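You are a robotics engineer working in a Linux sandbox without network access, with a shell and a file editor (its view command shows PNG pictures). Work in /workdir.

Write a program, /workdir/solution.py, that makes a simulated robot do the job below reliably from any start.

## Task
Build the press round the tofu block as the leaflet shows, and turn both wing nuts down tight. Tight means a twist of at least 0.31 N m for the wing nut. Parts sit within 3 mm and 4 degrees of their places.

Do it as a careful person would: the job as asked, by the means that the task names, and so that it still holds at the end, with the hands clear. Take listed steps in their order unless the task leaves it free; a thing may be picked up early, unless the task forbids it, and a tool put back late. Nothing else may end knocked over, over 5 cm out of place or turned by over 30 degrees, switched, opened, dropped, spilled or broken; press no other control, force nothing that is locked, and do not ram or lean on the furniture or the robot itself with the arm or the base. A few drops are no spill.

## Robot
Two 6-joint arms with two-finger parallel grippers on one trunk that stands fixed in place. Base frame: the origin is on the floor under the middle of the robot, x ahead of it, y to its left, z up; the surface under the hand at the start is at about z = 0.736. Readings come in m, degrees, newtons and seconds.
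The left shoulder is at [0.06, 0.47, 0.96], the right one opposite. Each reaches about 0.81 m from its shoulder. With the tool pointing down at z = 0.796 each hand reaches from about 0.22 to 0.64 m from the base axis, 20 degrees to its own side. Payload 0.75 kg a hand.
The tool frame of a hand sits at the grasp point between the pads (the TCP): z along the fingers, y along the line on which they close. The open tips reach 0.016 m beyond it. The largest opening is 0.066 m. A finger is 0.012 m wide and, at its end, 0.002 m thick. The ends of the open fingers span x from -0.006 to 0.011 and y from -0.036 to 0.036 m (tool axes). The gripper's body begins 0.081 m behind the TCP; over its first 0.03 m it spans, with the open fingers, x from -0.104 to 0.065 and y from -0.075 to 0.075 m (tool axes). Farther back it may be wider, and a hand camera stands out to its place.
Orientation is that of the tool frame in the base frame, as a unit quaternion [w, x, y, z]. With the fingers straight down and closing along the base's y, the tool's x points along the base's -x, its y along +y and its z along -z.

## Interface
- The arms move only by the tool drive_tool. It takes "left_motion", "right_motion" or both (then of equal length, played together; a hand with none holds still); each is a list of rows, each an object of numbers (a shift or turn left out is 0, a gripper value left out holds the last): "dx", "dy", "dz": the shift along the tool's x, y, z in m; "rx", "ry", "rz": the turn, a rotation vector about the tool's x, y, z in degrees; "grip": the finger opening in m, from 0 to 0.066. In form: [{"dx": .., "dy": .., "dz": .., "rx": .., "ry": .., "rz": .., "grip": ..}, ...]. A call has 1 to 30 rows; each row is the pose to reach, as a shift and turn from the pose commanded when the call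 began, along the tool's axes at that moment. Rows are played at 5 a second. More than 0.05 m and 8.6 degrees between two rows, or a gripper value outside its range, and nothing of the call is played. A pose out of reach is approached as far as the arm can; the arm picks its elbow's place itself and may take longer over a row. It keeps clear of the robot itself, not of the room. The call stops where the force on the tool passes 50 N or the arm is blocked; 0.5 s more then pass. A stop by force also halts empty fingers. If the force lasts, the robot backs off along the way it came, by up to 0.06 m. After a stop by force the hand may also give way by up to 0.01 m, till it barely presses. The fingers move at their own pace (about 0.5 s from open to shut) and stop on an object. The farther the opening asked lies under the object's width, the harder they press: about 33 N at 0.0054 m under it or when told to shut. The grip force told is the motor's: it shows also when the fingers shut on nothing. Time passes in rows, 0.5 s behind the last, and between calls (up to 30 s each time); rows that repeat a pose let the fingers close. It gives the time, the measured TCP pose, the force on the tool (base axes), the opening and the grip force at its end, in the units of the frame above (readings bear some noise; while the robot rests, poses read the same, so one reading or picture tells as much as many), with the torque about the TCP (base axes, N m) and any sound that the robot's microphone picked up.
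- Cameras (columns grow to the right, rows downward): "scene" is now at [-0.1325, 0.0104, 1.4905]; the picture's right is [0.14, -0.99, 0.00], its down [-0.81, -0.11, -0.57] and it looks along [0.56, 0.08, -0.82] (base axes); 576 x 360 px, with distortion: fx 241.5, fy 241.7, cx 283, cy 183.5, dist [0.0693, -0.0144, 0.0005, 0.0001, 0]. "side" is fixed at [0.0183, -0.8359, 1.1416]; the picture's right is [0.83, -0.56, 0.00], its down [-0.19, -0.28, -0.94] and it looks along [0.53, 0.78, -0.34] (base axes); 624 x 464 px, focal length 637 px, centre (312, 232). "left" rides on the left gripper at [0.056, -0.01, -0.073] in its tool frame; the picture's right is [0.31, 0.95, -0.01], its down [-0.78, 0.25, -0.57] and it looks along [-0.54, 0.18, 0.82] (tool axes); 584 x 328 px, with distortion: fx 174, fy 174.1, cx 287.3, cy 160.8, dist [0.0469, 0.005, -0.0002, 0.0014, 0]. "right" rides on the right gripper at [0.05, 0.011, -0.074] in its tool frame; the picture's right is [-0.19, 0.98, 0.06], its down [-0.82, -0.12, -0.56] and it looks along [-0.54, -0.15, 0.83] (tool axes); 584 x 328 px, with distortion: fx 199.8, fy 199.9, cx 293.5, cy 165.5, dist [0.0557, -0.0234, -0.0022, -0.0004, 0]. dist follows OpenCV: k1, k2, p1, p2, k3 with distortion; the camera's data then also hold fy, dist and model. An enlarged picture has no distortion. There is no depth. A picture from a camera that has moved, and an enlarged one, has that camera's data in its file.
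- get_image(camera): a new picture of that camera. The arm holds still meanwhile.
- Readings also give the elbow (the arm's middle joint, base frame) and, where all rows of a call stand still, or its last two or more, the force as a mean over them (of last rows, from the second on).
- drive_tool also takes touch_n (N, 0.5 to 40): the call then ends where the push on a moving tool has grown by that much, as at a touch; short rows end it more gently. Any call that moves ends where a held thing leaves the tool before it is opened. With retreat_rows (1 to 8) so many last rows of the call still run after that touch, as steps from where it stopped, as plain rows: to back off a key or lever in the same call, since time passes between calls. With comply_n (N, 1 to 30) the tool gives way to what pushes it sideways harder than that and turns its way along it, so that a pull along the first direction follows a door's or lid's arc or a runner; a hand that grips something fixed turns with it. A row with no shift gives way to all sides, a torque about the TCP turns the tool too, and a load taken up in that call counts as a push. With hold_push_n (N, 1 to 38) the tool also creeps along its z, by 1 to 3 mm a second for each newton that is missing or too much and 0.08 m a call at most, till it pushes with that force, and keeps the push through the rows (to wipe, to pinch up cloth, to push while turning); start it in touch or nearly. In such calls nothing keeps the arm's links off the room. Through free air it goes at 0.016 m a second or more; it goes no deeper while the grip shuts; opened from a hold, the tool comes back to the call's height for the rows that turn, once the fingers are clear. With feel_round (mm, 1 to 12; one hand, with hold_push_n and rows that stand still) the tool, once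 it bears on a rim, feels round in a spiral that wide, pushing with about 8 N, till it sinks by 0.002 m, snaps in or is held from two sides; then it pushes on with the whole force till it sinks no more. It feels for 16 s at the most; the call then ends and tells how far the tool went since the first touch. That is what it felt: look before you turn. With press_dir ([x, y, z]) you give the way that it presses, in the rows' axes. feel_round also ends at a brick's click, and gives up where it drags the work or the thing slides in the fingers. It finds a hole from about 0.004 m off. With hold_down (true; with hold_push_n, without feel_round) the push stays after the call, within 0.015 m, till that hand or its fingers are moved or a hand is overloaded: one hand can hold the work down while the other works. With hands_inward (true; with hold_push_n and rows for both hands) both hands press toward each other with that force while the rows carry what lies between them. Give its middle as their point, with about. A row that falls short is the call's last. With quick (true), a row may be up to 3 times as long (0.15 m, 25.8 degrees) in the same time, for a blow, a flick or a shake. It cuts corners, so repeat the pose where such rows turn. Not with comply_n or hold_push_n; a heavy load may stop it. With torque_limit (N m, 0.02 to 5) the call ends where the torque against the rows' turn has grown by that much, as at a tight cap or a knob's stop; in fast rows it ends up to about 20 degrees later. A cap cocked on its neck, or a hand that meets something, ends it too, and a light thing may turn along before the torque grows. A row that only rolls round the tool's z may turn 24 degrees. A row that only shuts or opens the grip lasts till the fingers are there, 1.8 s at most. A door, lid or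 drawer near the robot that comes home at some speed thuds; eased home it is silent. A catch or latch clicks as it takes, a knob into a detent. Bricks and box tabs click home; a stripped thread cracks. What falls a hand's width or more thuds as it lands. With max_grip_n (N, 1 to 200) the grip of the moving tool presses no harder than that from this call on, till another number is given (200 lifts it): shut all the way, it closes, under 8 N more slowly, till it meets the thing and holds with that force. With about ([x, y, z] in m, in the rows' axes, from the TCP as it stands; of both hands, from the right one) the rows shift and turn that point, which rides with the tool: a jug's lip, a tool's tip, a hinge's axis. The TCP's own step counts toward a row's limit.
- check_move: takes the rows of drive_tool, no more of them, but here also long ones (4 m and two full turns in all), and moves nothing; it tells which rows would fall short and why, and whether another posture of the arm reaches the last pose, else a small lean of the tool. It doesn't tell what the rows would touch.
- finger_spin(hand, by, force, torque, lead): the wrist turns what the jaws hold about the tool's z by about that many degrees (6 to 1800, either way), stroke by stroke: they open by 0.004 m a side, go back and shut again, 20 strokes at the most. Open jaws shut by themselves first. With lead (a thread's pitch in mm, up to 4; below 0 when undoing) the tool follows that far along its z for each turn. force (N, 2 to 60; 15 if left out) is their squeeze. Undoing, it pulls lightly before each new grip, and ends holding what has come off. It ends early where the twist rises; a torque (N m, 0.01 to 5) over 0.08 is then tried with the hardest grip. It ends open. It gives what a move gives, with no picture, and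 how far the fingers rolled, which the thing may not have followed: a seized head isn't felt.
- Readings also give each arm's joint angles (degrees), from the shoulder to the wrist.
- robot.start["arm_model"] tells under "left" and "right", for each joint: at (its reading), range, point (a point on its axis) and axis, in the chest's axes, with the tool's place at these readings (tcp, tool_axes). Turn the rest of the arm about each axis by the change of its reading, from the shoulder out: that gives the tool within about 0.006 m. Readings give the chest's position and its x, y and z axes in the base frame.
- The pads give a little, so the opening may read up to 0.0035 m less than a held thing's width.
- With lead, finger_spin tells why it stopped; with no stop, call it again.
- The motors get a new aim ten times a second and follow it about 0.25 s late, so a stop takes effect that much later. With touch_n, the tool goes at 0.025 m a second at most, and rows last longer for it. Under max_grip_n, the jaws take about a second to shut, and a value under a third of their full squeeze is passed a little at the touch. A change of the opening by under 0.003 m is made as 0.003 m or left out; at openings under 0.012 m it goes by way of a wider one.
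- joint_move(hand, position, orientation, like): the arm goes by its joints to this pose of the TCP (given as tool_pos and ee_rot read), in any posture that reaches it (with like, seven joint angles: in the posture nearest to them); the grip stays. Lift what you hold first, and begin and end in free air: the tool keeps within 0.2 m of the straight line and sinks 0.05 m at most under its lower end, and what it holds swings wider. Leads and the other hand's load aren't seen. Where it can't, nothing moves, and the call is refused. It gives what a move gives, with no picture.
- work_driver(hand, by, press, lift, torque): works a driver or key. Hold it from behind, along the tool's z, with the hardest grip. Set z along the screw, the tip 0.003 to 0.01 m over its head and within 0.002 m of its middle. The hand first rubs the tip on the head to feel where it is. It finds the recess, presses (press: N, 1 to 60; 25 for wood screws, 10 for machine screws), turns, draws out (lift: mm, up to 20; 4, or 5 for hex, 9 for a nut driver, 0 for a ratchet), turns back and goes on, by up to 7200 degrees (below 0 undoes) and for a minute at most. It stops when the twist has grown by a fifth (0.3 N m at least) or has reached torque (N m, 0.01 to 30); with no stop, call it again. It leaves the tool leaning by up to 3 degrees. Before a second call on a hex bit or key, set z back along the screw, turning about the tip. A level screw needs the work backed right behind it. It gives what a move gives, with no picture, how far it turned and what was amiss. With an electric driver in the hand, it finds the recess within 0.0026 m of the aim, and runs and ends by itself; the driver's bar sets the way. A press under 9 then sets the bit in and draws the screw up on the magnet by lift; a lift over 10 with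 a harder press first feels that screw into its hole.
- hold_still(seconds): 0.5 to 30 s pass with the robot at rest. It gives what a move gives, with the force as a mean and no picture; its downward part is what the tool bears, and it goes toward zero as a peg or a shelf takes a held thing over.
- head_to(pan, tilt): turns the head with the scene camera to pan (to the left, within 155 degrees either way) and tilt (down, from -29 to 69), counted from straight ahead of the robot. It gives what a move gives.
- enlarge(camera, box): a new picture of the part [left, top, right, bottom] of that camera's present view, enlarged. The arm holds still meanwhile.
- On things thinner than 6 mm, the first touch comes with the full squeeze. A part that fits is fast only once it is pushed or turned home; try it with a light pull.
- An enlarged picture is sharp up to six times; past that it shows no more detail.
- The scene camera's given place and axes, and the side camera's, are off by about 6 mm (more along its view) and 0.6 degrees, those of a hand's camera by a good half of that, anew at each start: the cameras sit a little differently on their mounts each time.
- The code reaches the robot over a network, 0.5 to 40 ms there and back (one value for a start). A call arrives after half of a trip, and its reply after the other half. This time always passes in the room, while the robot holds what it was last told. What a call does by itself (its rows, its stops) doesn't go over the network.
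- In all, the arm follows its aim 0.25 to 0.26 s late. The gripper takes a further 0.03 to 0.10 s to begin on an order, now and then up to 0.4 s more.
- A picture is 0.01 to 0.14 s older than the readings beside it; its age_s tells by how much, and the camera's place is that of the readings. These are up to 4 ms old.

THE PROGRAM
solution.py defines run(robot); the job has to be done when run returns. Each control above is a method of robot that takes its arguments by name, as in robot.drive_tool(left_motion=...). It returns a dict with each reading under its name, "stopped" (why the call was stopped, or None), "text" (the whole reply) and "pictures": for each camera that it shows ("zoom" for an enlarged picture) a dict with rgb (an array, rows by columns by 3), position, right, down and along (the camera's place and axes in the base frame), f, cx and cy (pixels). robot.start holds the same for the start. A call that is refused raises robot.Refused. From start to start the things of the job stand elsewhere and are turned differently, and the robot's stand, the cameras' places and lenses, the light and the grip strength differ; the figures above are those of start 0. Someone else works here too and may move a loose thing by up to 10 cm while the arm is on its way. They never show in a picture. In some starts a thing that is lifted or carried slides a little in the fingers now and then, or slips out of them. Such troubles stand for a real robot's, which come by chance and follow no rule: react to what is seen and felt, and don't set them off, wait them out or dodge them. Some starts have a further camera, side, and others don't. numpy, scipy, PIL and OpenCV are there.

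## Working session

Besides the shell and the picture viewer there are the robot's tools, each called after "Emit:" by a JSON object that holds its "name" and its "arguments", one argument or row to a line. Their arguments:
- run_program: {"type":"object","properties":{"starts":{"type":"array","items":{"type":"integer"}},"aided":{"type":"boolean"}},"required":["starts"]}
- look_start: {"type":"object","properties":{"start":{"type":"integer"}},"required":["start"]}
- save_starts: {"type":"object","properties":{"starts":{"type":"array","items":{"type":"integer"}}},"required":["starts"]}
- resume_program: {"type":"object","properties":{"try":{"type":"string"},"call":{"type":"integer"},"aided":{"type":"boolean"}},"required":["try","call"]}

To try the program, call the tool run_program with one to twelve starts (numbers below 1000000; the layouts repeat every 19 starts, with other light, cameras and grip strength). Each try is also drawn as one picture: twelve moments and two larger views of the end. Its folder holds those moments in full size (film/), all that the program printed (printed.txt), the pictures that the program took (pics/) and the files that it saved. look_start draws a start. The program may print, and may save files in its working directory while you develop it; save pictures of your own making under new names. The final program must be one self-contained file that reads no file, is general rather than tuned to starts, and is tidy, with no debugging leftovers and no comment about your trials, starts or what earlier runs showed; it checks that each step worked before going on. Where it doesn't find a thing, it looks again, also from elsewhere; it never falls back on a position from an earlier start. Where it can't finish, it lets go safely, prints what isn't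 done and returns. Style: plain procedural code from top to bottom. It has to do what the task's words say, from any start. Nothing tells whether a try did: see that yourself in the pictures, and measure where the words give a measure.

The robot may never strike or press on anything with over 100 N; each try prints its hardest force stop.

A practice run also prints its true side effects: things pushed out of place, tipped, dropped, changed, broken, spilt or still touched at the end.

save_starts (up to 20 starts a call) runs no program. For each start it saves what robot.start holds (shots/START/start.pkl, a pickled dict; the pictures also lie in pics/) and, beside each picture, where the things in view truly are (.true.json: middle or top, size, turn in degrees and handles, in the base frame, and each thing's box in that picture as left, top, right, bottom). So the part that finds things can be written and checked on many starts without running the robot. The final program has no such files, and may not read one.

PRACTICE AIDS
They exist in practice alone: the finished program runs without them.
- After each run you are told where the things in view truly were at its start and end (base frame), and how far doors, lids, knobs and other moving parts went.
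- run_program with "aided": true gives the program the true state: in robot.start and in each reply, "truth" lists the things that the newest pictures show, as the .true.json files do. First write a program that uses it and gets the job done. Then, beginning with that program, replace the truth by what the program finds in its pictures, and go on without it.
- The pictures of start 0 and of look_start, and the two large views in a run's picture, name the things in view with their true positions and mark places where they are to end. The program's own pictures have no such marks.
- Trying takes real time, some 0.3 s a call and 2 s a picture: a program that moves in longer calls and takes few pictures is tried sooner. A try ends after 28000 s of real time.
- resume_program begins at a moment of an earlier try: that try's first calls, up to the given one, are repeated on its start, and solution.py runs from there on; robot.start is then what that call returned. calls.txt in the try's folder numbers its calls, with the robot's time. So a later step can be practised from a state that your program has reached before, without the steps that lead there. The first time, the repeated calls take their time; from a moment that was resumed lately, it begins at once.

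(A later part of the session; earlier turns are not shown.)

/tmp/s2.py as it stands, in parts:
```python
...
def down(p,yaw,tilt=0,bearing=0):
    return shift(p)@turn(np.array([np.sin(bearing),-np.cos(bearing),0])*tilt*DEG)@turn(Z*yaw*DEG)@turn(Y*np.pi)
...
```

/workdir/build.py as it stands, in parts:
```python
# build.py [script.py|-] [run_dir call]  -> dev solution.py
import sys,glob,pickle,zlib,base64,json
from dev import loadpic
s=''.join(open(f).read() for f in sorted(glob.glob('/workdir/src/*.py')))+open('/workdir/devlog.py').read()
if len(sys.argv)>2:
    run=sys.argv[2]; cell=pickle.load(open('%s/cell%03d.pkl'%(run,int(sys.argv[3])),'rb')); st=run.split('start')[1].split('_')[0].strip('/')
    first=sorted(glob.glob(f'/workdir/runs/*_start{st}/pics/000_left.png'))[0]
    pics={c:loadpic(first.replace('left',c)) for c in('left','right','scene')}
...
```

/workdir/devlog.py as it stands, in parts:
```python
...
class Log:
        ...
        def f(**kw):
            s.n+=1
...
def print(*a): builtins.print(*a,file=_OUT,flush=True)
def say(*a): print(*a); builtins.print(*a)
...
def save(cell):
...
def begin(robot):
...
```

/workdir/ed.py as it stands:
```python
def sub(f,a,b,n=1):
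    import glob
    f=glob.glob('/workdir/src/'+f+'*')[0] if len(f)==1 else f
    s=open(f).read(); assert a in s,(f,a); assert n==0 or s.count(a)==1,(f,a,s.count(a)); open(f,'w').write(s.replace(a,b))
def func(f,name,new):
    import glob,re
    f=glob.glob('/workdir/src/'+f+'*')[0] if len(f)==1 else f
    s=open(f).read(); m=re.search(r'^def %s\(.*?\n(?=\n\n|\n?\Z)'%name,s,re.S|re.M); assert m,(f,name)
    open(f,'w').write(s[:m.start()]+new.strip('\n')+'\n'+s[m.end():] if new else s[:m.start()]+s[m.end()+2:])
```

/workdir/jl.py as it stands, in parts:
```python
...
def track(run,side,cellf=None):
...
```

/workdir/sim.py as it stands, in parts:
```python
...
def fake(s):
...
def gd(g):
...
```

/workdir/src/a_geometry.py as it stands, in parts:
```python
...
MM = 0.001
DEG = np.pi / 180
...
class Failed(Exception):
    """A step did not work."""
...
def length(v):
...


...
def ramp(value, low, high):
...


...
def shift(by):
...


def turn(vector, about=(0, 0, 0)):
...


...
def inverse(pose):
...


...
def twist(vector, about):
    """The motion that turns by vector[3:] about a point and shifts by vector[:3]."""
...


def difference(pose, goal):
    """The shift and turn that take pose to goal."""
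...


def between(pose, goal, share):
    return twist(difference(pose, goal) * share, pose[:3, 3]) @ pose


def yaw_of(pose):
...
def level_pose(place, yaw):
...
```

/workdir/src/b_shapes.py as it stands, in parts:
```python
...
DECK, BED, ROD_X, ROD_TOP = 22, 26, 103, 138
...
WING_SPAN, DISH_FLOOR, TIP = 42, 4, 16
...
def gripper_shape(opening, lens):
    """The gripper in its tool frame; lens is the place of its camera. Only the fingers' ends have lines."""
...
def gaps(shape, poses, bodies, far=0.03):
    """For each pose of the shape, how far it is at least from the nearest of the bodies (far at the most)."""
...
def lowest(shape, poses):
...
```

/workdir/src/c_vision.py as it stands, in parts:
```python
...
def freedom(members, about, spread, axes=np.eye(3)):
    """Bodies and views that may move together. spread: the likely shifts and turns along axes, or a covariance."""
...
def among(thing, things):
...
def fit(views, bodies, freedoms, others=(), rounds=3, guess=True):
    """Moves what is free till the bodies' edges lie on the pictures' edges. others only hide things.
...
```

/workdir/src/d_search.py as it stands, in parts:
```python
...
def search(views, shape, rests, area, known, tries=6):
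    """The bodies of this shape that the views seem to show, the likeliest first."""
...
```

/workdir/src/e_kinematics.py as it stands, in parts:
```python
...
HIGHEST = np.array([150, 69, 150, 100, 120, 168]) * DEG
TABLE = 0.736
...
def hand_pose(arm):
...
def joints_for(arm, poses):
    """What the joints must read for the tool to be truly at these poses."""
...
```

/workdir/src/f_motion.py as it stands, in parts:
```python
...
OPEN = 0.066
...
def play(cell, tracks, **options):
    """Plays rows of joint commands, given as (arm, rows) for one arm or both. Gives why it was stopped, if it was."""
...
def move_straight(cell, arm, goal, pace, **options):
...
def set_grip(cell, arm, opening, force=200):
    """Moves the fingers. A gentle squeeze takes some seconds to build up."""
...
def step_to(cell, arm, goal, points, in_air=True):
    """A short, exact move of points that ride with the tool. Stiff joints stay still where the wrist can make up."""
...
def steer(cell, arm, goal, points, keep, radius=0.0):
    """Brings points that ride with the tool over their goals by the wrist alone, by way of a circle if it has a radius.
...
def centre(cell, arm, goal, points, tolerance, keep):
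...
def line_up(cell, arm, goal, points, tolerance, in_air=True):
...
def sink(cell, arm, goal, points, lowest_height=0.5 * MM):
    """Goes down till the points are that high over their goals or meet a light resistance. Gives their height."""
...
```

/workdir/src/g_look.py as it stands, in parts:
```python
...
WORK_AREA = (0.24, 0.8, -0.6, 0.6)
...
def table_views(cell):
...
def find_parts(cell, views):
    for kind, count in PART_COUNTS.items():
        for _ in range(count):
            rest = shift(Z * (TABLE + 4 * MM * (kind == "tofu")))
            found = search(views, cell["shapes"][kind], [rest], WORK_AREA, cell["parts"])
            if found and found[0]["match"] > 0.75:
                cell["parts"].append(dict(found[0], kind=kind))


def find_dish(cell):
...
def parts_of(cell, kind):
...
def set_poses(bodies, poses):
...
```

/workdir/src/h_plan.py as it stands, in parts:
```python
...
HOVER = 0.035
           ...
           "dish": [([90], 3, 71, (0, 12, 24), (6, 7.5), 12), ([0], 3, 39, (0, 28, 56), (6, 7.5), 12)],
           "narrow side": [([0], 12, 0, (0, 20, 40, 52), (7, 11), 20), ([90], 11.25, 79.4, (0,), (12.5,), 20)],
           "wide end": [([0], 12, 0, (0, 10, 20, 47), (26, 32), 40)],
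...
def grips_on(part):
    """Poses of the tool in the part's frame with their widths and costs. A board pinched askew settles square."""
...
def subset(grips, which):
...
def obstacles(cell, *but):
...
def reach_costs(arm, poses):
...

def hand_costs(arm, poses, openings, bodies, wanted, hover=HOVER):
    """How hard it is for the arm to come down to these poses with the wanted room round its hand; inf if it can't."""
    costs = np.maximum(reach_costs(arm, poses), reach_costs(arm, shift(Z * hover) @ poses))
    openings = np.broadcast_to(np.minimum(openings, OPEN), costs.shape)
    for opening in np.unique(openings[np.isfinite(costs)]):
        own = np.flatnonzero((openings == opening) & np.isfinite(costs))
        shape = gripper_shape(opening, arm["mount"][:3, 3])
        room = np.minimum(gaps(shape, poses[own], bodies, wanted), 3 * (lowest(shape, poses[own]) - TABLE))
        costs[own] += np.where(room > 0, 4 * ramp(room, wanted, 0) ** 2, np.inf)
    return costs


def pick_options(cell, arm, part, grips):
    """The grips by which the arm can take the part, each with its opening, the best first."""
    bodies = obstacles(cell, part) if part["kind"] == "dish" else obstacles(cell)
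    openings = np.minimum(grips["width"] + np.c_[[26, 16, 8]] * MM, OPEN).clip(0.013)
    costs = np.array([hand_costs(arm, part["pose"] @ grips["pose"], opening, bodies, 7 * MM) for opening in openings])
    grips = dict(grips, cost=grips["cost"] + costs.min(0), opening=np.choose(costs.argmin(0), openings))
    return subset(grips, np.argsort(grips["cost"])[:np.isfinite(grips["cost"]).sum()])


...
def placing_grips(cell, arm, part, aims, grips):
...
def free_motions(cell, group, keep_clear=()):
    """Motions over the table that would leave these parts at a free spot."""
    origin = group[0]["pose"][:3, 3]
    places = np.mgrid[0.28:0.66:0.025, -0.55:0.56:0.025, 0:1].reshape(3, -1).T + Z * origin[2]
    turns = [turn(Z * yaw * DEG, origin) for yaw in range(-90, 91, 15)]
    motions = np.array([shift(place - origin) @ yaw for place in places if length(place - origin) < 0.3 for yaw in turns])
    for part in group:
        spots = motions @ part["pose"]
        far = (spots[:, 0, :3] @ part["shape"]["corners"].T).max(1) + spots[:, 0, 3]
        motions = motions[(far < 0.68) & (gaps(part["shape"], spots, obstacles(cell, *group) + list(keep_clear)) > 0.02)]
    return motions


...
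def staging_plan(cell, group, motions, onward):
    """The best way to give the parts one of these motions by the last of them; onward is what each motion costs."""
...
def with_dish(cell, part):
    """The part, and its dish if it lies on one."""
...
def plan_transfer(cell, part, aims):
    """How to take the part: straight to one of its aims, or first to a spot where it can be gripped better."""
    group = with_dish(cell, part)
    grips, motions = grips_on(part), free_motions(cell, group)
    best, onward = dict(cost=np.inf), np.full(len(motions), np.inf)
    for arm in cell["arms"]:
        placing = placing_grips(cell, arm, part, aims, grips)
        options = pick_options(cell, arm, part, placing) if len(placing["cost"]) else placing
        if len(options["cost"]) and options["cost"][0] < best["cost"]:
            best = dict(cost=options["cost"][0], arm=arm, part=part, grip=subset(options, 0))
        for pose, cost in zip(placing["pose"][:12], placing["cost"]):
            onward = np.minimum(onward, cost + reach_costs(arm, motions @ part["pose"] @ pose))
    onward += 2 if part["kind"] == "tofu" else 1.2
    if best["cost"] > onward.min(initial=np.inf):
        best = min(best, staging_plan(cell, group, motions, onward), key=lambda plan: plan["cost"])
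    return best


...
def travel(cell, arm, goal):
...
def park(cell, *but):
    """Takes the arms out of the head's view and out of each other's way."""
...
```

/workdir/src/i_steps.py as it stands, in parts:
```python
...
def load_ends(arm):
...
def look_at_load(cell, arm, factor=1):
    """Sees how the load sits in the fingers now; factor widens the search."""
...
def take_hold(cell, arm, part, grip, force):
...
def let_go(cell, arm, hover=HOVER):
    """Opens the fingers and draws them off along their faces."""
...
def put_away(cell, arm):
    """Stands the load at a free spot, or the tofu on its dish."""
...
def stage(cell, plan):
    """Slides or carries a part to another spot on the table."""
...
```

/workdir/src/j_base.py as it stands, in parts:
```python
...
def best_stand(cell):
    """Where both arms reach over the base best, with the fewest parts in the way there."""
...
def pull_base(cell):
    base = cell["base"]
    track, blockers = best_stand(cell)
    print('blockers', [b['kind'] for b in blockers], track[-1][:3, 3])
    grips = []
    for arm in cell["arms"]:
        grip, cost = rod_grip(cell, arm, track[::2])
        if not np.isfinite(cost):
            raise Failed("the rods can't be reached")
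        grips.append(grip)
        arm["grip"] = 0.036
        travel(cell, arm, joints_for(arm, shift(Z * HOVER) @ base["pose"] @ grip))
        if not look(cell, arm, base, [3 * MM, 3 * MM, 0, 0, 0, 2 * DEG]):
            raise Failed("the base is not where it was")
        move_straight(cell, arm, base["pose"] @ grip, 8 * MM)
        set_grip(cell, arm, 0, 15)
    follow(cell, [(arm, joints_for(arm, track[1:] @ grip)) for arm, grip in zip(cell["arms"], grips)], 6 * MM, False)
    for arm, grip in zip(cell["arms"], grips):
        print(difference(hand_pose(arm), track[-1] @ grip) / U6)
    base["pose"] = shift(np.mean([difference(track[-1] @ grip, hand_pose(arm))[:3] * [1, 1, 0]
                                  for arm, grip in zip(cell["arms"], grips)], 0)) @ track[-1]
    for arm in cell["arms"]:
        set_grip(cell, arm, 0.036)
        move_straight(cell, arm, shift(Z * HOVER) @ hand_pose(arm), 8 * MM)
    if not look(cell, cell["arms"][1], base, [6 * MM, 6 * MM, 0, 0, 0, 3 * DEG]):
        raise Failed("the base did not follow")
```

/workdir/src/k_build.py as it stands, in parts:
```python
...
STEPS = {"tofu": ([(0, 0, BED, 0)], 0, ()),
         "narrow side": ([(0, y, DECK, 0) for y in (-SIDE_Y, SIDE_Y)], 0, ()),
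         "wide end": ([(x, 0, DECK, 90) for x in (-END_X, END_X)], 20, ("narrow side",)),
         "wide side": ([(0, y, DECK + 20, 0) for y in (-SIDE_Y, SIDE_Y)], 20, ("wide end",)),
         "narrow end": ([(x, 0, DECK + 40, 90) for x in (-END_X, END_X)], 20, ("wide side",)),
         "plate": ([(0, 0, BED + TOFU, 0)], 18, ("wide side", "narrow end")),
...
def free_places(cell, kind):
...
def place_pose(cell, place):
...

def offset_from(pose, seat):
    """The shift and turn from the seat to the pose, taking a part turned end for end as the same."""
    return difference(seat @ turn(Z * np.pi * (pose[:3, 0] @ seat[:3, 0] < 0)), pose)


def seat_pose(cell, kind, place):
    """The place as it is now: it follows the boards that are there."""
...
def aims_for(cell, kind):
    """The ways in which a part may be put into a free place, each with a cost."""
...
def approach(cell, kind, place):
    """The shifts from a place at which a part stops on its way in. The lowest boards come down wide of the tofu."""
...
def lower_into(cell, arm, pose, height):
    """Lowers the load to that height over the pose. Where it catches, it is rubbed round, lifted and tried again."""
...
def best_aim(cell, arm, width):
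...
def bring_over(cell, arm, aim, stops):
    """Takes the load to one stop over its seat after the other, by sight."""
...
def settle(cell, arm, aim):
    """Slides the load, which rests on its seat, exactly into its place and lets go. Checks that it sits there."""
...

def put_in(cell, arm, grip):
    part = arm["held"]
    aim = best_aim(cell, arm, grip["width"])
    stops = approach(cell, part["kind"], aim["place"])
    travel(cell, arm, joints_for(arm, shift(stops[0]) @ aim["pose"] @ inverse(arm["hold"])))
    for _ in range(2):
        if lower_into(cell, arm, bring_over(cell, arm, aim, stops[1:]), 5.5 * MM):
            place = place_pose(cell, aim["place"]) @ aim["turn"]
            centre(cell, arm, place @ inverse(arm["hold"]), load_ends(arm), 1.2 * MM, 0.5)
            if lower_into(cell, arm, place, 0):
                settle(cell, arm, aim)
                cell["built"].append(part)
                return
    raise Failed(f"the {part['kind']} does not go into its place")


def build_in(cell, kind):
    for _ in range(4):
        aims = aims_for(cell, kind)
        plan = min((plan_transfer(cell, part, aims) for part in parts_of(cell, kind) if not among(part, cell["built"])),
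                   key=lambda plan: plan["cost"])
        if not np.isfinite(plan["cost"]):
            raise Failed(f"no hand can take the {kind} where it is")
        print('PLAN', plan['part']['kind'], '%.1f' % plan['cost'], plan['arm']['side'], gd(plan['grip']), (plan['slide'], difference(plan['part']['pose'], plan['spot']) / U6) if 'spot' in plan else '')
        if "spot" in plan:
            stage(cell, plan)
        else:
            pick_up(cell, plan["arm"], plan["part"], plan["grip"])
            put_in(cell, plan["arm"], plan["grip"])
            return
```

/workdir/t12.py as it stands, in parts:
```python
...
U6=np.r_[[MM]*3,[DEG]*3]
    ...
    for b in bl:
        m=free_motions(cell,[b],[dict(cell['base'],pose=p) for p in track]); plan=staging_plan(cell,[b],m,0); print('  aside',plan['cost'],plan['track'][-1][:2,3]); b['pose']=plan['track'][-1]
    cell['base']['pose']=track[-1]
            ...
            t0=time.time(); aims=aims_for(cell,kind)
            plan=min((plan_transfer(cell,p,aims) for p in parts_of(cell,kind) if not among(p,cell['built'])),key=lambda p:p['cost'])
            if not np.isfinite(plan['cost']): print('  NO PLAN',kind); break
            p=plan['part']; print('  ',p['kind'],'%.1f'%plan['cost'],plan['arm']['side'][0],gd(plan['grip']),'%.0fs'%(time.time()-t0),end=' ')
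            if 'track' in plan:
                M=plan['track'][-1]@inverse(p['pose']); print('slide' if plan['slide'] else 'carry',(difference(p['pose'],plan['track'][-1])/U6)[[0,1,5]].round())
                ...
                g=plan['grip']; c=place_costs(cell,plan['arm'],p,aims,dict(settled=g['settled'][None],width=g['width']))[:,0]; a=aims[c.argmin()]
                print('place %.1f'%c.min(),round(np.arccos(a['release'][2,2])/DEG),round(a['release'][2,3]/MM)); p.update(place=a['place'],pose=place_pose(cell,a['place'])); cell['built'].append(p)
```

```bash
cd /workdir; cat > /tmp/e.py <<'EOF'
from ed import *
s=open('/workdir/src/g_look.py').read()
s=s.rstrip('\n')+'''


def refit(cell, views, members, far, angle):
    """Fits parts that slide together, widening the search where needed. Tells whether the first of them was there."""
    lead, before = members[0], [part["pose"] for part in members]
    best = dict(match=0.7, poses=before)
    for factor in (1, 4):
        fit(views, members, [freedom(members, lead["pose"][:3, 3], factor * np.r_[far, far, 0, 0, 0, angle])],
            [part for part in cell["parts"] if not among(part, members)])
        if lead["match"] > best["match"] + 0.05 or lead["seen"] < 8:
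            best = dict(match=lead["match"], poses=[part["pose"] for part in members])
        set_poses(members, before)
        if best["match"] > 0.9:
            break
    set_poses(members, best["poses"])
    return best["poses"] is not before


def find_press_again(cell, views):
    base, press = cell["base"], [cell["base"]] + cell["built"]
    loose = [part for part in cell["parts"] if not among(part, press)]
    for found in search(views, base["shape"], [shift(Z * TABLE)], WORK_AREA, loose, 4):
        motion = twist(-offset_from(base["pose"], found["pose"]), base["pose"][:3, 3])
        set_poses(press, [motion @ part["pose"] for part in press])
        if refit(cell, views, press, 3 * MM, 2 * DEG):
            return
    raise Failed("the base was not found")


def review(cell):
    """Looks over the table with the arms away, and finds again whatever is not where it was thought to be."""
    park(cell)
    views, press = table_views(cell), [cell["base"]] + cell["built"]
    if not refit(cell, views, press, 2 * MM, 1.5 * DEG):
        find_press_again(cell, views)
    loose = [part for part in cell["parts"] if not among(part, press)]
    before = [part["pose"] for part in loose]
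    cell["parts"] = press + [part for part in loose if refit(cell, views, [part], 3 * MM, 3 * DEG)]
    print('  review', *['%s %.2f %s%s' % (p['kind'], p['match'], (difference(b, p['pose']) / U6)[[0, 1, 5]], '' if among(p, cell['parts']) else ' LOST') for p, b in zip(loose, before) if p['match'] < .88 or length(difference(b, p['pose'])[:3]) > 1.5 * MM])
    find_parts(cell, views)


'''
open('/workdir/src/g_look.py','w').write(s)
sub('g','        for _ in range(count):\n','        for _ in range(count - len(parts_of(cell, kind))):\n')
sub('g','''                cell["parts"].append(dict(found[0], kind=kind))
''','''                cell["parts"].append(dict(found[0], kind=kind))
            if cell["fixtures"]: print('  search', kind, [('%.2f' % f['match'], (f['pose'][:3, 3] / MM).round()) for f in found[:2]])
''')
func('k','offset_from','')
sub('a','def between(','''def offset_from(pose, seat):
    """The shift and turn from the seat to the pose, taking a part turned end for end as the same."""
    return difference(seat @ turn(Z * np.pi * (pose[:3, 0] @ seat[:3, 0] < 0)), pose)


def between(''')
func('k','put_in','''
def put_in(cell, arm, grip):
    part = arm["held"]
    aim = best_aim(cell, arm, grip["width"])
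    stops = approach(cell, part["kind"], aim["place"])
    travel(cell, arm, joints_for(arm, shift(stops[0]) @ aim["pose"] @ inverse(arm["hold"])))
    for _ in range(3):
        seat = bring_over(cell, arm, aim, stops[1:])
        if start_nut(cell, arm, aim) if part["kind"] == "nut" else seat_part(cell, arm, aim, seat):
            cell["built"].append(part)
            return
    raise Failed(f"the {part['kind']} does not go into its place")
''')
sub('k','def put_in(','''def seat_part(cell, arm, aim, seat):
    """Lowers the load into the seat, draws it to the true place once it has engaged, and sets it down there."""
    if not lower_into(cell, arm, seat, 5.5 * MM):
        return False
    place = place_pose(cell, aim["place"]) @ aim["turn"]
    centre(cell, arm, place @ inverse(arm["hold"]), load_ends(arm), 1.2 * MM, 0.5)
    if not lower_into(cell, arm, place, 0):
        return False
    settle(cell, arm, aim)
    return True


def roll(cell, arm, angle):
    """Turns the hand about its own axis. Gives the twist that it meets at the end."""
    shares = np.r_[np.linspace(0, 1, int(abs(angle) / (8 * DEG)) + 2)[1:], 1]
    stopped = play(cell, [(arm, arm["command"] + np.outer(shares * angle, np.eye(6)[5]))])
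    if stopped:
        raise Failed(f"the {arm['side']} hand could not turn: {stopped}")
    return -arm["twist"]


def nut_on_rod(cell, arm, place):
    """The pose of the nut in the fingers if it sits on the rod of that place, and its height over the place."""
    pose, seat = hand_pose(arm) @ arm["hold"], place_pose(cell, place)[:3, 3]
    return level_pose(np.r_[seat[:2], pose[2, 3]], yaw_of(pose)), pose[2, 3] - seat[2]


def start_nut(cell, arm, aim):
    """Sets the nut on its rod and turns it nearly once round. Tells whether the thread drew it down."""
    nut, place, middle = arm["held"], aim["place"], [arm["hold"][:3, 3]]
    sweep = HIGHEST[5] - arm["command"][5]
    for number in range(4):
        pose, height = nut_on_rod(cell, arm, place)
        goal = shift(-Z * height) @ pose @ inverse(arm["hold"])
        height = sink(cell, arm, goal, middle, 3 * MM)
        if number < 3:
            steer(cell, arm, goal, middle, 0, 1.2 * MM * (number == 0))
            print('   start', height / MM, roll(cell, arm, sweep / 3))
    if height > (ROD_TOP - place[2]) * cell["size"] - 3 * MM:
        step_to(cell, arm, shift(Z * 0.02) @ goal, middle)
        roll(cell, arm, -sweep)
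        return False
    nut.update(place=place, arm=arm)
    screw(cell, nut, 0.2, 1 * MM)
    return True


def screw(cell, nut, wanted, lowest_height):
    """Turns the nut in the fingers stroke by stroke, till it meets the wanted twist or is down at that height."""
    arm, met, turned = nut["arm"], 0, 0
    while met < wanted and nut_on_rod(cell, arm, nut["place"])[1] > lowest_height:
        if turned > 3600 * DEG:
            raise Failed("a nut does not run down")
        if arm["command"][5] > HIGHEST[5] - 3 * DEG:
            regrip_nut(cell, nut)
        step = min(HIGHEST[5] - arm["command"][5], 8 * DEG if met < 0.16 else 2 * DEG)
        met = roll(cell, arm, step)
        turned += step
        print('      screw %.0f J6 %.1f lag %.2f twist %.3f h %.2f' % (turned / DEG, arm['joints'][5] / DEG, (arm['command'] - arm['joints'])[5] / DEG, met, nut_on_rod(cell, arm, nut["place"])[1] / MM), ((hand_pose(arm) @ arm['hold'] - place_pose(cell, nut['place']))[:2, 3] / MM), arm['opening'] / MM)
    pose = nut_on_rod(cell, arm, nut["place"])[0]
    roll(cell, arm, arm["joints"][5] - arm["command"][5])
    let_go(cell, arm)
    nut["pose"] = pose
    return turned


def regrip_nut(cell, nut):
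    arm = nut["arm"]
    nut["pose"] = nut_on_rod(cell, arm, nut["place"])[0] @ turn(Z * np.pi)
    goal = nut["pose"] @ inverse(arm["hold"])
    set_grip(cell, arm, OPEN)
    roll(cell, arm, -np.pi)
    line_up(cell, arm, goal, load_ends(arm), 0.8 * MM, False)
    set_grip(cell, arm, 0)
    if abs(arm["opening"] - WING_SPAN * cell["size"]) > 5 * MM:
        raise Failed("the fingers missed the nut's wings")
    arm["hold"] = inverse(hand_pose(arm)) @ nut["pose"]


def tighten(cell, nut, wanted):
    arm, grips = nut["arm"], grips_on(nut)
    grips = subset(grips, grips["placing"])
    grips["cost"] = grips["cost"] + joints_for(arm, nut["pose"] @ grips["pose"])[:, 5]
    grips = pick_options(cell, arm, nut, grips)
    if not len(grips["cost"]):
        raise Failed("a nut is out of reach")
    take_hold(cell, arm, nut, subset(grips, 0), 200)
    return screw(cell, nut, wanted, -0.02)


def put_in(''')
open('/workdir/src/l_run.py','w').write('''# ---------------------------------------------------------------- the whole job

def free_hand(cell, arm):
    """Stands the load somewhere safe if there still is one, and opens the fingers."""
    part = arm["held"]
    if part and not among(part, cell["built"]) and part["kind"] != "dish" and arm["opening"] > 5 * MM:
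        move_straight(cell, arm, shift(Z * 0.02) @ hand_pose(arm), 5 * MM)
        try:
            look_at_load(cell, arm, 3)
            put_away(cell, arm)
        except Failed as trouble:
            print(f"The {part['kind']} could not be put away: {trouble}.")
    if arm["held"] or arm["grip"] == 0:
        let_go(cell, arm)


def recover(cell):
    for arm in cell["arms"]:
        free_hand(cell, arm)
    review(cell)


def attempt(cell, step, *arguments):
    """Does a step; where that fails, it frees the hands, looks at everything anew and tries again."""
    for number in range(5):
        try:
            if number:
                recover(cell)
            return step(cell, *arguments)
        except Failed as trouble:
            print(f"Trouble: {trouble}.")
    raise Failed("a step failed five times")


''')
sub('j','''    print('blockers', [b['kind'] for b in blockers], track[-1][:3, 3])
''','''    for part in blockers:
        group = with_dish(cell, part)
        motions = free_motions(cell, group, [dict(base, pose=pose) for pose in track])
        plan = staging_plan(cell, group, motions, 0)
        print('ASIDE', part['kind'], plan['cost'])
        if not np.isfinite(plan["cost"]):
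            raise Failed(f"the {part['kind']} is in the base's way")
        stage(cell, plan)
''')
EOF
PYTHONPATH=/workdir python /tmp/e.py; cat > /tmp/s.py <<'EOF'
def work(cell):
    if 'STATE' not in globals(): attempt(cell,pull_base); park(cell); save(cell)
    for kind in STEPS:
        while free_places(cell,kind):
            attempt(cell,build_in,kind); park(cell); save(cell)
    nuts=parts_of(cell,'nut'); nuts=[p for p in cell['built'] if p['kind']=='nut']
    for w in (0.3,0.55,0.55):
        for nut in nuts: print('TIGHTEN',w); print('TURNED',attempt(cell,tighten,nut,w)/DEG); park(cell); save(cell)
def run(robot):
    import traceback
    t0=time.time(); cell=None
    try: cell=begin(robot); work(cell)
    except Exception as e: print(traceback.format_exc()); say('EXC',repr(e)[:200])
    say('built',cell and len(cell['built']),'real %.0f'%(time.time()-t0),'troubles',open('out.txt').read().count('Trouble'))
EOF
sed -i "s/plan\['track'\]\[-1\]/plan['spot']/g; s/'track' in plan/'spot' in plan/; s/,round(np.arccos(a\['release'\]\[2,2\])\/DEG),round(a\['release'\]\[2,3\]\/MM))/)/" t12.py; python build.py /tmp/s.py; timeout 560 python t12.py 0 2 8 2>&1 | cut -c1-150
```

```text
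(no output)
```

```bash
cd /workdir; timeout 100 python -u t12.py 0 2>&1 | cut -c1-150 | head -30
```

```text
layout 0 1.03 blockers [] [ 0.35 -0.04] [np.float64(0.0), np.float64(0.0)]
   dish 4.0 r at [-72.  24.   6.] tilt -0 lean -34 w3 o13 3s slide [-102.  -16.  -30.]
   tofu 0.1 r at [ 0.  0. 12.] tilt 12 lean 0 w52 o66 1s place 0.0
   narrow side 1.4 l at [0. 0. 7.] tilt 0 lean 0 w12 o38 12s slide [  0. -14.   0.]
   narrow side 1.3 l at [0. 0. 7.] tilt 0 lean 0 w12 o38 11s slide [ 0. -0.  0.]
   narrow side 1.3 l at [0. 0. 7.] tilt 0 lean 0 w12 o38 11s slide [ 0. -0.  0.]
   narrow side 1.3 l at [0. 0. 7.] tilt 0 lean 0 w12 o38 11s slide [0. 0. 0.]
   narrow side 1.3 l at [0. 0. 7.] tilt 0 lean 0 w12 o38 11s slide [ 0. -0.  0.]
   narrow side 1.3 l at [0. 0. 7.] tilt 0 lean 0 w12 o38 10s slide [ 0. -0.  0.]
   narrow side 1.3 l at [0. 0. 7.] tilt 0 lean 0 w12 o38 10s slide [0. 0. 0.]
   narrow side 1.3 l at [0. 0. 7.] tilt 0 lean 0 w12 o38 11s slide [ 0. -0.  0.]
```

```bash
cd /workdir; cat > /tmp/t.py <<'EOF'
from sim import *
cell=fake(0); track,bl=best_stand(cell); cell['base']['pose']=track[-1]
p=parts_of(cell,'tofu')[0]; pl=STEPS['tofu'][0][0]; p.update(place=pl,pose=place_pose(cell,pl)); cell['built'].append(p)
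aims=aims_for(cell,'narrow side')
for part in parts_of(cell,'narrow side'):
  for arm in cell['arms']:
    g=placing_grips(cell,arm,part,aims,grips_on(part)); print(arm['side'],len(g['cost']),g['cost'][:8])
    g['opening']=g['width']
    for i in range(0,min(8,len(g['cost'])),2): print('   ',gd(subset(g,i)),subset(g,i)['pose'][:3,2])
    o=pick_options(cell,arm,part,g); print('  pick',o['cost'][:8],o['opening'][:8]/MM)
    for op in (19,23,27): print(op,gaps(gripper_shape(op*MM,arm['mount'][:3,3]),part['pose']@g['pose'][:8],[part])/MM)
EOF
PYTHONPATH=/workdir python /tmp/t.py | head -40
```

```text
Traceback (most recent call last):
  File "/tmp/t.py", line 1, in <module>
    from sim import *
  File "/workdir/sim.py", line 1, in <module>
    from t2 import *
  File "/workdir/t2.py", line 1, in <module>
    from dev import *
  File "/workdir/dev.py", line 14, in <module>
    import cv2
ModuleNotFoundError: No module named 'cv2'
```

```bash
cd /workdir; echo $PYTHONPATH; python /tmp/t.py | head -40
```

```text
left 20 [0.13 0.13 0.17 0.17 0.34 0.34 0.34 0.34]
    at [82. -0. 13.] tilt 0 lean 12 w12 o12 [ 0.    0.21 -0.98]
    at [-82.   0.  13.] tilt 0 lean 24 w12 o12 [ 0.    0.41 -0.91]
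    at [-82.   0.  13.] tilt 0 lean 34 w12 o12 [ 0.    0.56 -0.83]
    at [82. -0. 13.] tilt -0 lean -34 w12 o12 [-0.   -0.56 -0.83]
  pick [2.3  4.18 5.01 5.41 5.61] [19.59 19.59 19.59 19.59 19.59]
19 [1.85 1.85 0.85 0.85 0.09 0.09 0.09 0.09]
23 [1.85 1.85 0.85 0.85 0.09 0.09 0.09 0.09]
27 [0.56 0.56 0.25 0.25 0.09 0.09 0.09 0.09]
right 38 [0.04 0.04 0.17 0.17 0.17 0.17 0.17 0.17]
    at [82. -0. 13.] tilt -0 lean -12 w12 o12 [-0.   -0.21 -0.98]
    at [82. -0. 13.] tilt -0 lean -24 w12 o12 [-0.   -0.41 -0.91]
    at [-82.   0.  13.] tilt 0 lean 24 w12 o12 [ 0.    0.41 -0.91]
    at [-82.   0.  13.] tilt -0 lean -24 w12 o12 [-0.   -0.41 -0.91]
  pick [] []
19 [1.85 1.85 0.85 0.85 0.85 0.85 0.85 0.85]
23 [1.85 1.85 0.85 0.85 0.85 0.85 0.85 0.85]
27 [0.56 0.56 0.25 0.25 0.25 0.25 0.25 0.25]
left 20 [0.13 0.13 0.17 0.17 0.34 0.34 0.34 0.34]
    at [82. -0. 13.] tilt 0 lean 12 w12 o12 [ 0.    0.21 -0.98]
    at [-82.   0.  13.] tilt 0 lean 24 w12 o12 [ 0.    0.41 -0.91]
    at [-82.   0.  13.] tilt 0 lean 34 w12 o12 [ 0.    0.56 -0.83]
    at [82. -0. 13.] tilt -0 lean -34 w12 o12 [-0.   -0.56 -0.83]
  pick [2.3  2.49 4.21 4.89 4.94 5.58] [19.59 19.59 19.59 19.59 19.59 19.59]
19 [1.85 1.85 0.85 0.85 0.09 0.09 0.09 0.09]
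23 [1.85 1.85 0.85 0.85 0.09 0.09 0.09 0.09]
27 [0.56 0.56 0.25 0.25 0.09 0.09 0.09 0.09]
right 38 [0.04 0.04 0.17 0.17 0.17 0.17 0.17 0.17]
    at [82. -0. 13.] tilt -0 lean -12 w12 o12 [-0.   -0.21 -0.98]
    at [82. -0. 13.] tilt -0 lean -24 w12 o12 [-0.   -0.41 -0.91]
    at [-82.   0.  13.] tilt 0 lean 24 w12 o12 [ 0.    0.41 -0.91]
    at [-82.   0.  13.] tilt -0 lean -24 w12 o12 [-0.   -0.41 -0.91]
  pick [] []
19 [1.85 1.85 0.85 0.85 0.85 0.85 0.85 0.85]
23 [1.85 1.85 0.85 0.85 0.85 0.85 0.85 0.85]
27 [0.56 0.56 0.25 0.25 0.25 0.25 0.25 0.25]
```

```bash
cd /workdir; cat > /tmp/e.py <<'EOF'
from ed import *
func('h','hand_costs','''
def room_costs(arm, poses, openings, bodies, wanted):
    """What it costs that the hand has less than the wanted room; room under the fingertips counts threefold."""
    rooms = np.zeros(len(poses))
    for opening in np.unique(openings):
        own = poses[openings == opening]
        shape = gripper_shape(min(opening, OPEN), arm["mount"][:3, 3])
        room = gaps(shape, own, bodies, wanted)
        tight = (room > 0) & (room < wanted)
        room[tight] = np.minimum(3 * room[tight], gaps(shape, shift(Z * 4 * MM) @ own[tight], bodies, wanted))
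        rooms[openings == opening] = np.minimum(room, 3 * (lowest(shape, own) - TABLE))
    return np.where(rooms > 0, 4 * ramp(rooms, wanted, 0) ** 2, np.inf)


def hand_costs(arm, poses, openings, bodies, wanted, hover=HOVER):
    """How hard it is for the arm to come down to these poses with the wanted room round its hand; inf if it can't."""
    costs = np.maximum(reach_costs(arm, poses), reach_costs(arm, shift(Z * hover) @ poses))
    reached = np.isfinite(costs)
    costs[reached] += room_costs(arm, poses[reached], np.broadcast_to(openings, costs.shape)[reached], bodies, wanted)
    return costs


def openings_for(widths):
    return np.clip(widths + np.c_[[26, 16, 8]] * MM, 0.013, OPEN)
''')
sub('h','openings = np.minimum(grips["width"] + np.c_[[26, 16, 8]] * MM, OPEN).clip(0.013)','openings = openings_for(grips["width"])')
sub('h','''        for pose, cost in zip(placing["pose"][:12], placing["cost"]):
            onward = np.minimum(onward, cost + reach_costs(arm, motions @ part["pose"] @ pose))
''','''        tools = part["pose"] @ placing["pose"][:12]
        alone = np.min([room_costs(arm, tools, each, [part], 7 * MM) for each in openings_for(placing["width"][:12])], 0)
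        for tool, cost in zip(tools, placing["cost"][:12] + alone):
            onward = np.minimum(onward, cost + reach_costs(arm, motions @ tool))
''')
sub('h','(0,), (12.5,), 20)','(0,), (12.5, 14), 20)')
sub('t12.py','        while free_places(cell,kind):\n','        for _ in range(6):\n            if not free_places(cell,kind): break\n')
EOF
python /tmp/e.py; python build.py /tmp/s.py; (timeout 400 python -u t12.py 0 2 > /tmp/o1 2>&1 &  timeout 400 python -u t12.py 8 6 > /tmp/o2 2>&1; wait); cut -c1-120 /tmp/o1 /tmp/o2 | grep -v "  collar\|narrow end 0\|wide side 0"
```

```text
layout 0 1.03 blockers [] [ 0.35 -0.04] [np.float64(0.0), np.float64(0.0)]
   dish 3.7 r at [-72.  24.   8.] tilt 8 lean -24 w3 o13 3s slide [-102.  -16.  -30.]
   tofu 0.1 r at [ 0.  0. 12.] tilt 12 lean 0 w52 o66 1s place 0.0
   narrow side 0.9 l at [-82.   0.  13.] tilt -0 lean -12 w12 o20 3s place 0.1
   narrow side 1.9 l at [-82.   0.  14.] tilt 0 lean 12 w12 o20 1s place 1.0
   wide end 1.1 r at [48.  0. 27.] tilt 0 lean 0 w12 o38 3s place 0.0
   wide end 1.1 r at [-48.   0.  27.] tilt 0 lean 0 w12 o38 1s place 0.0
   plate 0.7 r at [ 0.  0. 18.] tilt 0 lean 7 w25 o41 2s place 0.0
   bar 11.1 l at [0. 0. 9.] tilt 0 lean 22 w29 o37 3s slide [-85.  43.  15.]
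   bar 0.1 l at [0. 0. 5.] tilt 12 lean 0 w29 o55 2s place 0.0
   nut 0.0 r at [-0. -3.  9.] tilt 0 lean 0 w43 o66 1s place 0.0
  NO PLAN nut
layout 2 0.964 blockers [] [ 0.35 -0.03] [np.float64(0.0), np.float64(0.0)]
   tofu 1.9 r at [ 0.  0. 17.] tilt 24 lean -7 w48 o66 1s place 0.2
   narrow side 0.8 l at [77. -0. 12.] tilt 0 lean 12 w11 o19 3s place 0.0
   narrow side 2.1 l at [-77.   0.  13.] tilt 0 lean 12 w11 o19 6s place 1.3
   wide end 1.1 r at [-45.   0.  25.] tilt 0 lean 0 w12 o38 3s place 0.0
   wide end 1.1 r at [-45.   0.  25.] tilt 0 lean 0 w12 o38 1s place 0.0
   wide side 1.1 l at [ 0.  0. 29.] tilt 24 lean 7 w12 o38 1s place 0.0
   plate 0.1 r at [ 0.  0. 16.] tilt -12 lean 0 w23 o49 3s place 0.0
   bar 6.7 l at [-104.    0.   12.] tilt 34 lean 15 w27 o53 3s slide [-112.   35.    0.]
   bar 0.0 l at [0. 0. 5.] tilt 12 lean 0 w27 o53 2s place 0.0
   nut 0.0 r at [-0. -3.  9.] tilt 0 lean 0 w40 o66 1s place 0.0
  NO PLAN nut
layout 8 1.001 blockers ['narrow side'] [ 0.35 -0.03] [np.float64(0.0), np.float64(0.0)]
  aside 0.27925794527640563 [0.43 0.22]
   dish 3.7 r at [-72.  12.   8.] tilt 8 lean -24 w3 o13 3s slide [-163.  139.   15.]
   tofu 0.1 l at [ 0.  0. 12.] tilt 12 lean 0 w50 o66 1s place 0.0
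   narrow side 0.8 l at [79. -0. 13.] tilt 0 lean 12 w11 o19 3s place 0.0
   narrow side 1.6 l at [-79.   0.  14.] tilt 0 lean 24 w11 o19 1s place 0.0
   wide end 1.1 r at [-47.   0.  26.] tilt 0 lean 0 w12 o38 3s place 0.0
   wide end 1.1 r at [47.  0. 26.] tilt 0 lean 0 w12 o38 1s place 0.0
   narrow end 1.3 r at [10.  0. 11.] tilt -24 lean 0 w12 o38 1s place 0.0
   plate 1.2 r at [ 0.  0. 22.] tilt 34 lean 7 w24 o50 3s place 0.0
   bar 5.9 l at [-45.   0.  12.] tilt 34 lean 15 w28 o54 2s slide [-97.  64. -15.]
   bar 0.1 l at [0. 0. 5.] tilt 12 lean 0 w28 o54 2s place 0.0
   nut 1.1 r at [-0. -3.  9.] tilt 0 lean 0 w42 o66 1s place 0.0
  NO PLAN nut
layout 6 0.999 blockers [] [ 0.35 -0.04] [np.float64(0.0), np.float64(0.0)]
   dish 14.9 l at [57. 40.  8.] tilt -34 lean -29 w3 o13 3s slide [-136.  -28.  -30.]
   tofu 0.0 r at [ 0.  0. 12.] tilt 12 lean 0 w50 o66 1s place 0.0
   narrow side 0.8 l at [79. -0. 12.] tilt 0 lean 12 w11 o19 3s place 0.0
   narrow side 1.8 l at [-79.   0.  14.] tilt 0 lean 24 w11 o19 1s place 0.0
   wide end 1.1 r at [-47.   0.  26.] tilt 0 lean 0 w12 o28 3s place 0.0
   wide end 1.1 r at [-47.   0.  26.] tilt 0 lean 0 w12 o38 1s place 0.0
   plate 0.8 r at [ 0.  0. 17.] tilt 0 lean 7 w24 o40 2s place 0.0
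   bar 4.1 l at [-108.    0.    9.] tilt 24 lean 7 w28 o54 3s slide [-94.  15.   0.]
   bar 0.1 l at [0. 0. 5.] tilt 12 lean 0 w28 o54 2s place 0.0
   nut 0.0 r at [-0. -3.  9.] tilt 0 lean 0 w42 o66 1s place 0.0
  NO PLAN nut
```

```bash
cd /workdir; cat > /tmp/e.py <<'EOF'
from ed import *
sub('h','''    motions = np.array([shift(place - origin) @ yaw for place in places if length(place - origin) < 0.3 for yaw in turns])
''','''    places = places[np.linalg.norm(places - origin, axis=1) < (0.75 if group[0]["kind"] == "nut" else 0.3)]
    motions = np.array([shift(place - origin) @ yaw for place in places for yaw in turns])
''')
sub('t12.py',"    for kind in STEPS:\n","""    for kind in STEPS:
        if os.environ.get('ONLY') and kind not in os.environ['ONLY'].split(','):
            for p,pl in zip(parts_of(cell,kind),STEPS[kind][0]): p.update(place=pl,pose=place_pose(cell,pl)); cell['built'].append(p)
""")
EOF
python /tmp/e.py; python build.py /tmp/s.py; export ONLY=nut,collar; (timeout 400 python -u t12.py 0 1 2 3 4 > /tmp/o1 2>&1 &  timeout 400 python -u t12.py 5 6 7 8 > /tmp/o2 2>&1; wait); cut -c1-120 /tmp/o1 /tmp/o2 | grep -v "layout\|collar 0\|nut 0.0"
```

```text
   nut 4.3 r at [ 0.  2. 10.] tilt 0 lean 24 w43 o66 2s carry [-347.  547.   15.]
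   nut 1.2 l at [0. 0. 4.] tilt 0 lean 0 w16 o42 2s slide [0. 0. 0.]
   nut 1.2 l at [0. 0. 4.] tilt 0 lean 0 w16 o42 2s slide [0. 0. 0.]
   nut 1.2 l at [0. 0. 4.] tilt 0 lean 0 w16 o42 1s slide [0. 0. 0.]
   nut 1.2 l at [0. 0. 4.] tilt 0 lean 0 w16 o42 2s slide [0. 0. 0.]
   nut 4.6 r at [ 0.  2. 11.] tilt 0 lean 24 w46 o66 2s carry [-422.  512.   15.]
   nut 0.2 l at [-0. -3. 10.] tilt 0 lean 0 w46 o66 1s place 0.0
  NO PLAN nut
   nut 4.3 r at [ 0.  2. 10.] tilt 0 lean 24 w43 o66 2s carry [-410.  495.    0.]
   nut 4.0 r at [ 0.  2. 11.] tilt 0 lean 24 w44 o66 2s carry [-391.  435.    0.]
   nut 0.7 l at [-0. -3.  9.] tilt 0 lean 0 w44 o66 1s place 0.0
  NO PLAN nut
   nut 5.6 r at [0. 0. 6.] tilt -23 lean 8 w16 o42 2s slide [-167.  518.   15.]
   nut 0.7 l at [-0. -3.  9.] tilt 0 lean 0 w42 o66 1s place 0.0
   nut 5.0 r at [0. 0. 6.] tilt -11 lean 4 w17 o43 2s carry [-364.  590.  -15.]
   nut 1.2 l at [0. 0. 4.] tilt 0 lean 0 w17 o43 2s slide [0. 0. 0.]
   nut 1.2 l at [0. 0. 4.] tilt 0 lean 0 w17 o43 2s slide [0. 0. 0.]
   nut 1.2 l at [0. 0. 4.] tilt 0 lean 0 w17 o43 2s slide [0. 0. 0.]
   nut 1.2 l at [0. 0. 4.] tilt 0 lean 0 w17 o43 2s slide [ 0. -0.  0.]
  aside 0.27925794527640563 [0.43 0.22]
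   nut 1.1 r at [-0. -3.  9.] tilt 0 lean 0 w42 o66 2s place 0.0
  NO PLAN nut
```

```bash
cd /workdir; cat > /tmp/e.py <<'EOF'
from ed import *
func('h','plan_transfer','''
def retake_costs(arm, part, grips, motions, others):
    """For each motion of the part, how hard it would be afterwards to take it by the best of these grips."""
    result = np.full(len(motions), np.inf)
    for number in range(min(len(grips["cost"]), 12)):
        tool, openings = part["pose"] @ grips["pose"][number], openings_for(grips["width"][number])[:, 0]
        cost = grips["cost"][number] + room_costs(arm, np.array([tool] * 3), openings, [part], 7 * MM).min()
        open_yet = result > cost + reach_costs(arm, motions @ tool) + 0.3
        result[open_yet] = np.minimum(result[open_yet],
                                      cost + hand_costs(arm, motions[open_yet] @ tool, openings[0], others, 0.015))
    return result


def plan_transfer(cell, part, aims):
    """How to take the part: straight to one of its aims, or first to a spot where it can be gripped better."""
    group, grips = with_dish(cell, part), grips_on(part)
    placings = [(arm, placing_grips(cell, arm, part, aims, grips)) for arm in cell["arms"]]
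    plans = [dict(cost=np.inf)]
    for arm, placing in placings:
        options = pick_options(cell, arm, part, placing)
        plans += [dict(cost=cost, arm=arm, part=part, grip=subset(options, 0)) for cost in options["cost"][:1]]
    detour = 2 if part["kind"] == "tofu" else 1.2
    if cheapest(plans)["cost"] > detour:
        motions = free_motions(cell, group)
        onward = [retake_costs(arm, part, placing, motions, obstacles(cell, *group)) for arm, placing in placings]
        plans.append(staging_plan(cell, group, motions, detour + np.min(onward, 0)))
        if cheapest(plans)["cost"] > 8:
            above = motions @ shift(part["pose"][:3, 3] + Z * HOVER) @ turn(Y * np.pi)
            onward = [reach_costs(arm, above) for arm in cell["arms"]]
            plans.append(staging_plan(cell, group, motions, 8 + np.min(onward, 0)))
    return cheapest(plans)


def cheapest(plans):
    return min(plans, key=lambda plan: plan["cost"], default=dict(cost=np.inf))
''')
sub('k','''        plan = min((plan_transfer(cell, part, aims) for part in parts_of(cell, kind) if not among(part, cell["built"])),
                   key=lambda plan: plan["cost"])
''','''        plan = cheapest(plan_transfer(cell, part, aims) for part in parts_of(cell, kind) if not among(part, cell["built"]))
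''')
sub('k','''            put_in(cell, plan["arm"], plan["grip"])
            return
''','''            put_in(cell, plan["arm"], plan["grip"])
            return
    raise Failed(f"the {kind} could not be brought within reach")
''')
EOF
python /tmp/e.py; python build.py /tmp/s.py; export ONLY=nut,collar,tofu; (timeout 400 python -u t12.py 0 1 2 3 4 > /tmp/o1 2>&1 &  timeout 400 python -u t12.py 5 6 7 8 > /tmp/o2 2>&1; wait); cut -c1-120 /tmp/o1 /tmp/o2 | grep -v "layout\|collar 0\|nut 0.0\|tofu 0"
```

```text
   dish 3.7 r at [-72.  24.   8.] tilt 8 lean -24 w3 o13 3s slide [-102.  -16.  -30.]
   nut 4.3 r at [-0. -2.  8.] tilt 0 lean 24 w43 o66 3s carry [-347.  572.   15.]
   dish 7.1 r at [72. 24.  8.] tilt 10 lean -48 w3 o13 3s slide [-113.  -41.  -30.]
   nut 4.5 r at [ 0.  2. 11.] tilt 0 lean 34 w46 o66 2s carry [-422.  537.   15.]
   tofu 1.9 r at [ 0.  0. 17.] tilt 24 lean -7 w48 o66 1s place 0.2
   nut 4.9 r at [0. 0. 6.] tilt 40 lean 13 w15 o41 2s carry [-473.  473.   30.]
   dish 5.2 l at [72. 24.  6.] tilt -0 lean -42 w3 o13 3s slide [-156.   31.   15.]
   nut 4.2 r at [ 0.  2. 11.] tilt 0 lean 34 w43 o66 2s carry [-410.  520.    0.]
   dish 3.1 r at [-72.  24.   6.] tilt -0 lean -34 w3 o13 3s slide [-86. -91. -15.]
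   nut 4.1 r at [ 0.  2. 11.] tilt 0 lean 34 w44 o66 3s carry [-391.  460.    0.]
   dish 2.9 r at [-72.  24.   6.] tilt -0 lean -24 w3 o13 3s slide [-97. -43. -15.]
   nut 5.2 r at [-0. -2.  7.] tilt 0 lean 48 w42 o66 2s carry [-283.  442.   60.]
   nut 0.1 l at [-0. -3.  9.] tilt 0 lean 0 w42 o66 0s place 0.0
   dish 15.1 l at [57. 40.  8.] tilt -34 lean -29 w3 o13 5s slide [-136.  -28.  -30.]
   nut 4.4 r at [0. 0. 6.] tilt -23 lean 8 w16 o42 3s carry [-367.  618.  -15.]
   tofu 1.8 r at [ 0.  0. 12.] tilt 34 lean -7 w52 o66 1s place 0.6
   nut 4.4 r at [0. 0. 4.] tilt -23 lean 8 w17 o43 4s carry [-364.  615.    0.]
  aside 0.27925794527640563 [0.43 0.22]
   dish 3.7 r at [-72.  12.   8.] tilt 8 lean -24 w3 o13 3s slide [-163.  139.   15.]
   nut 1.1 r at [-0. -3.  9.] tilt 0 lean 0 w42 o66 3s place 0.0
   nut 5.0 r at [-0. -2.  7.] tilt 0 lean 34 w42 o66 2s carry [-422.  606.   75.]
```

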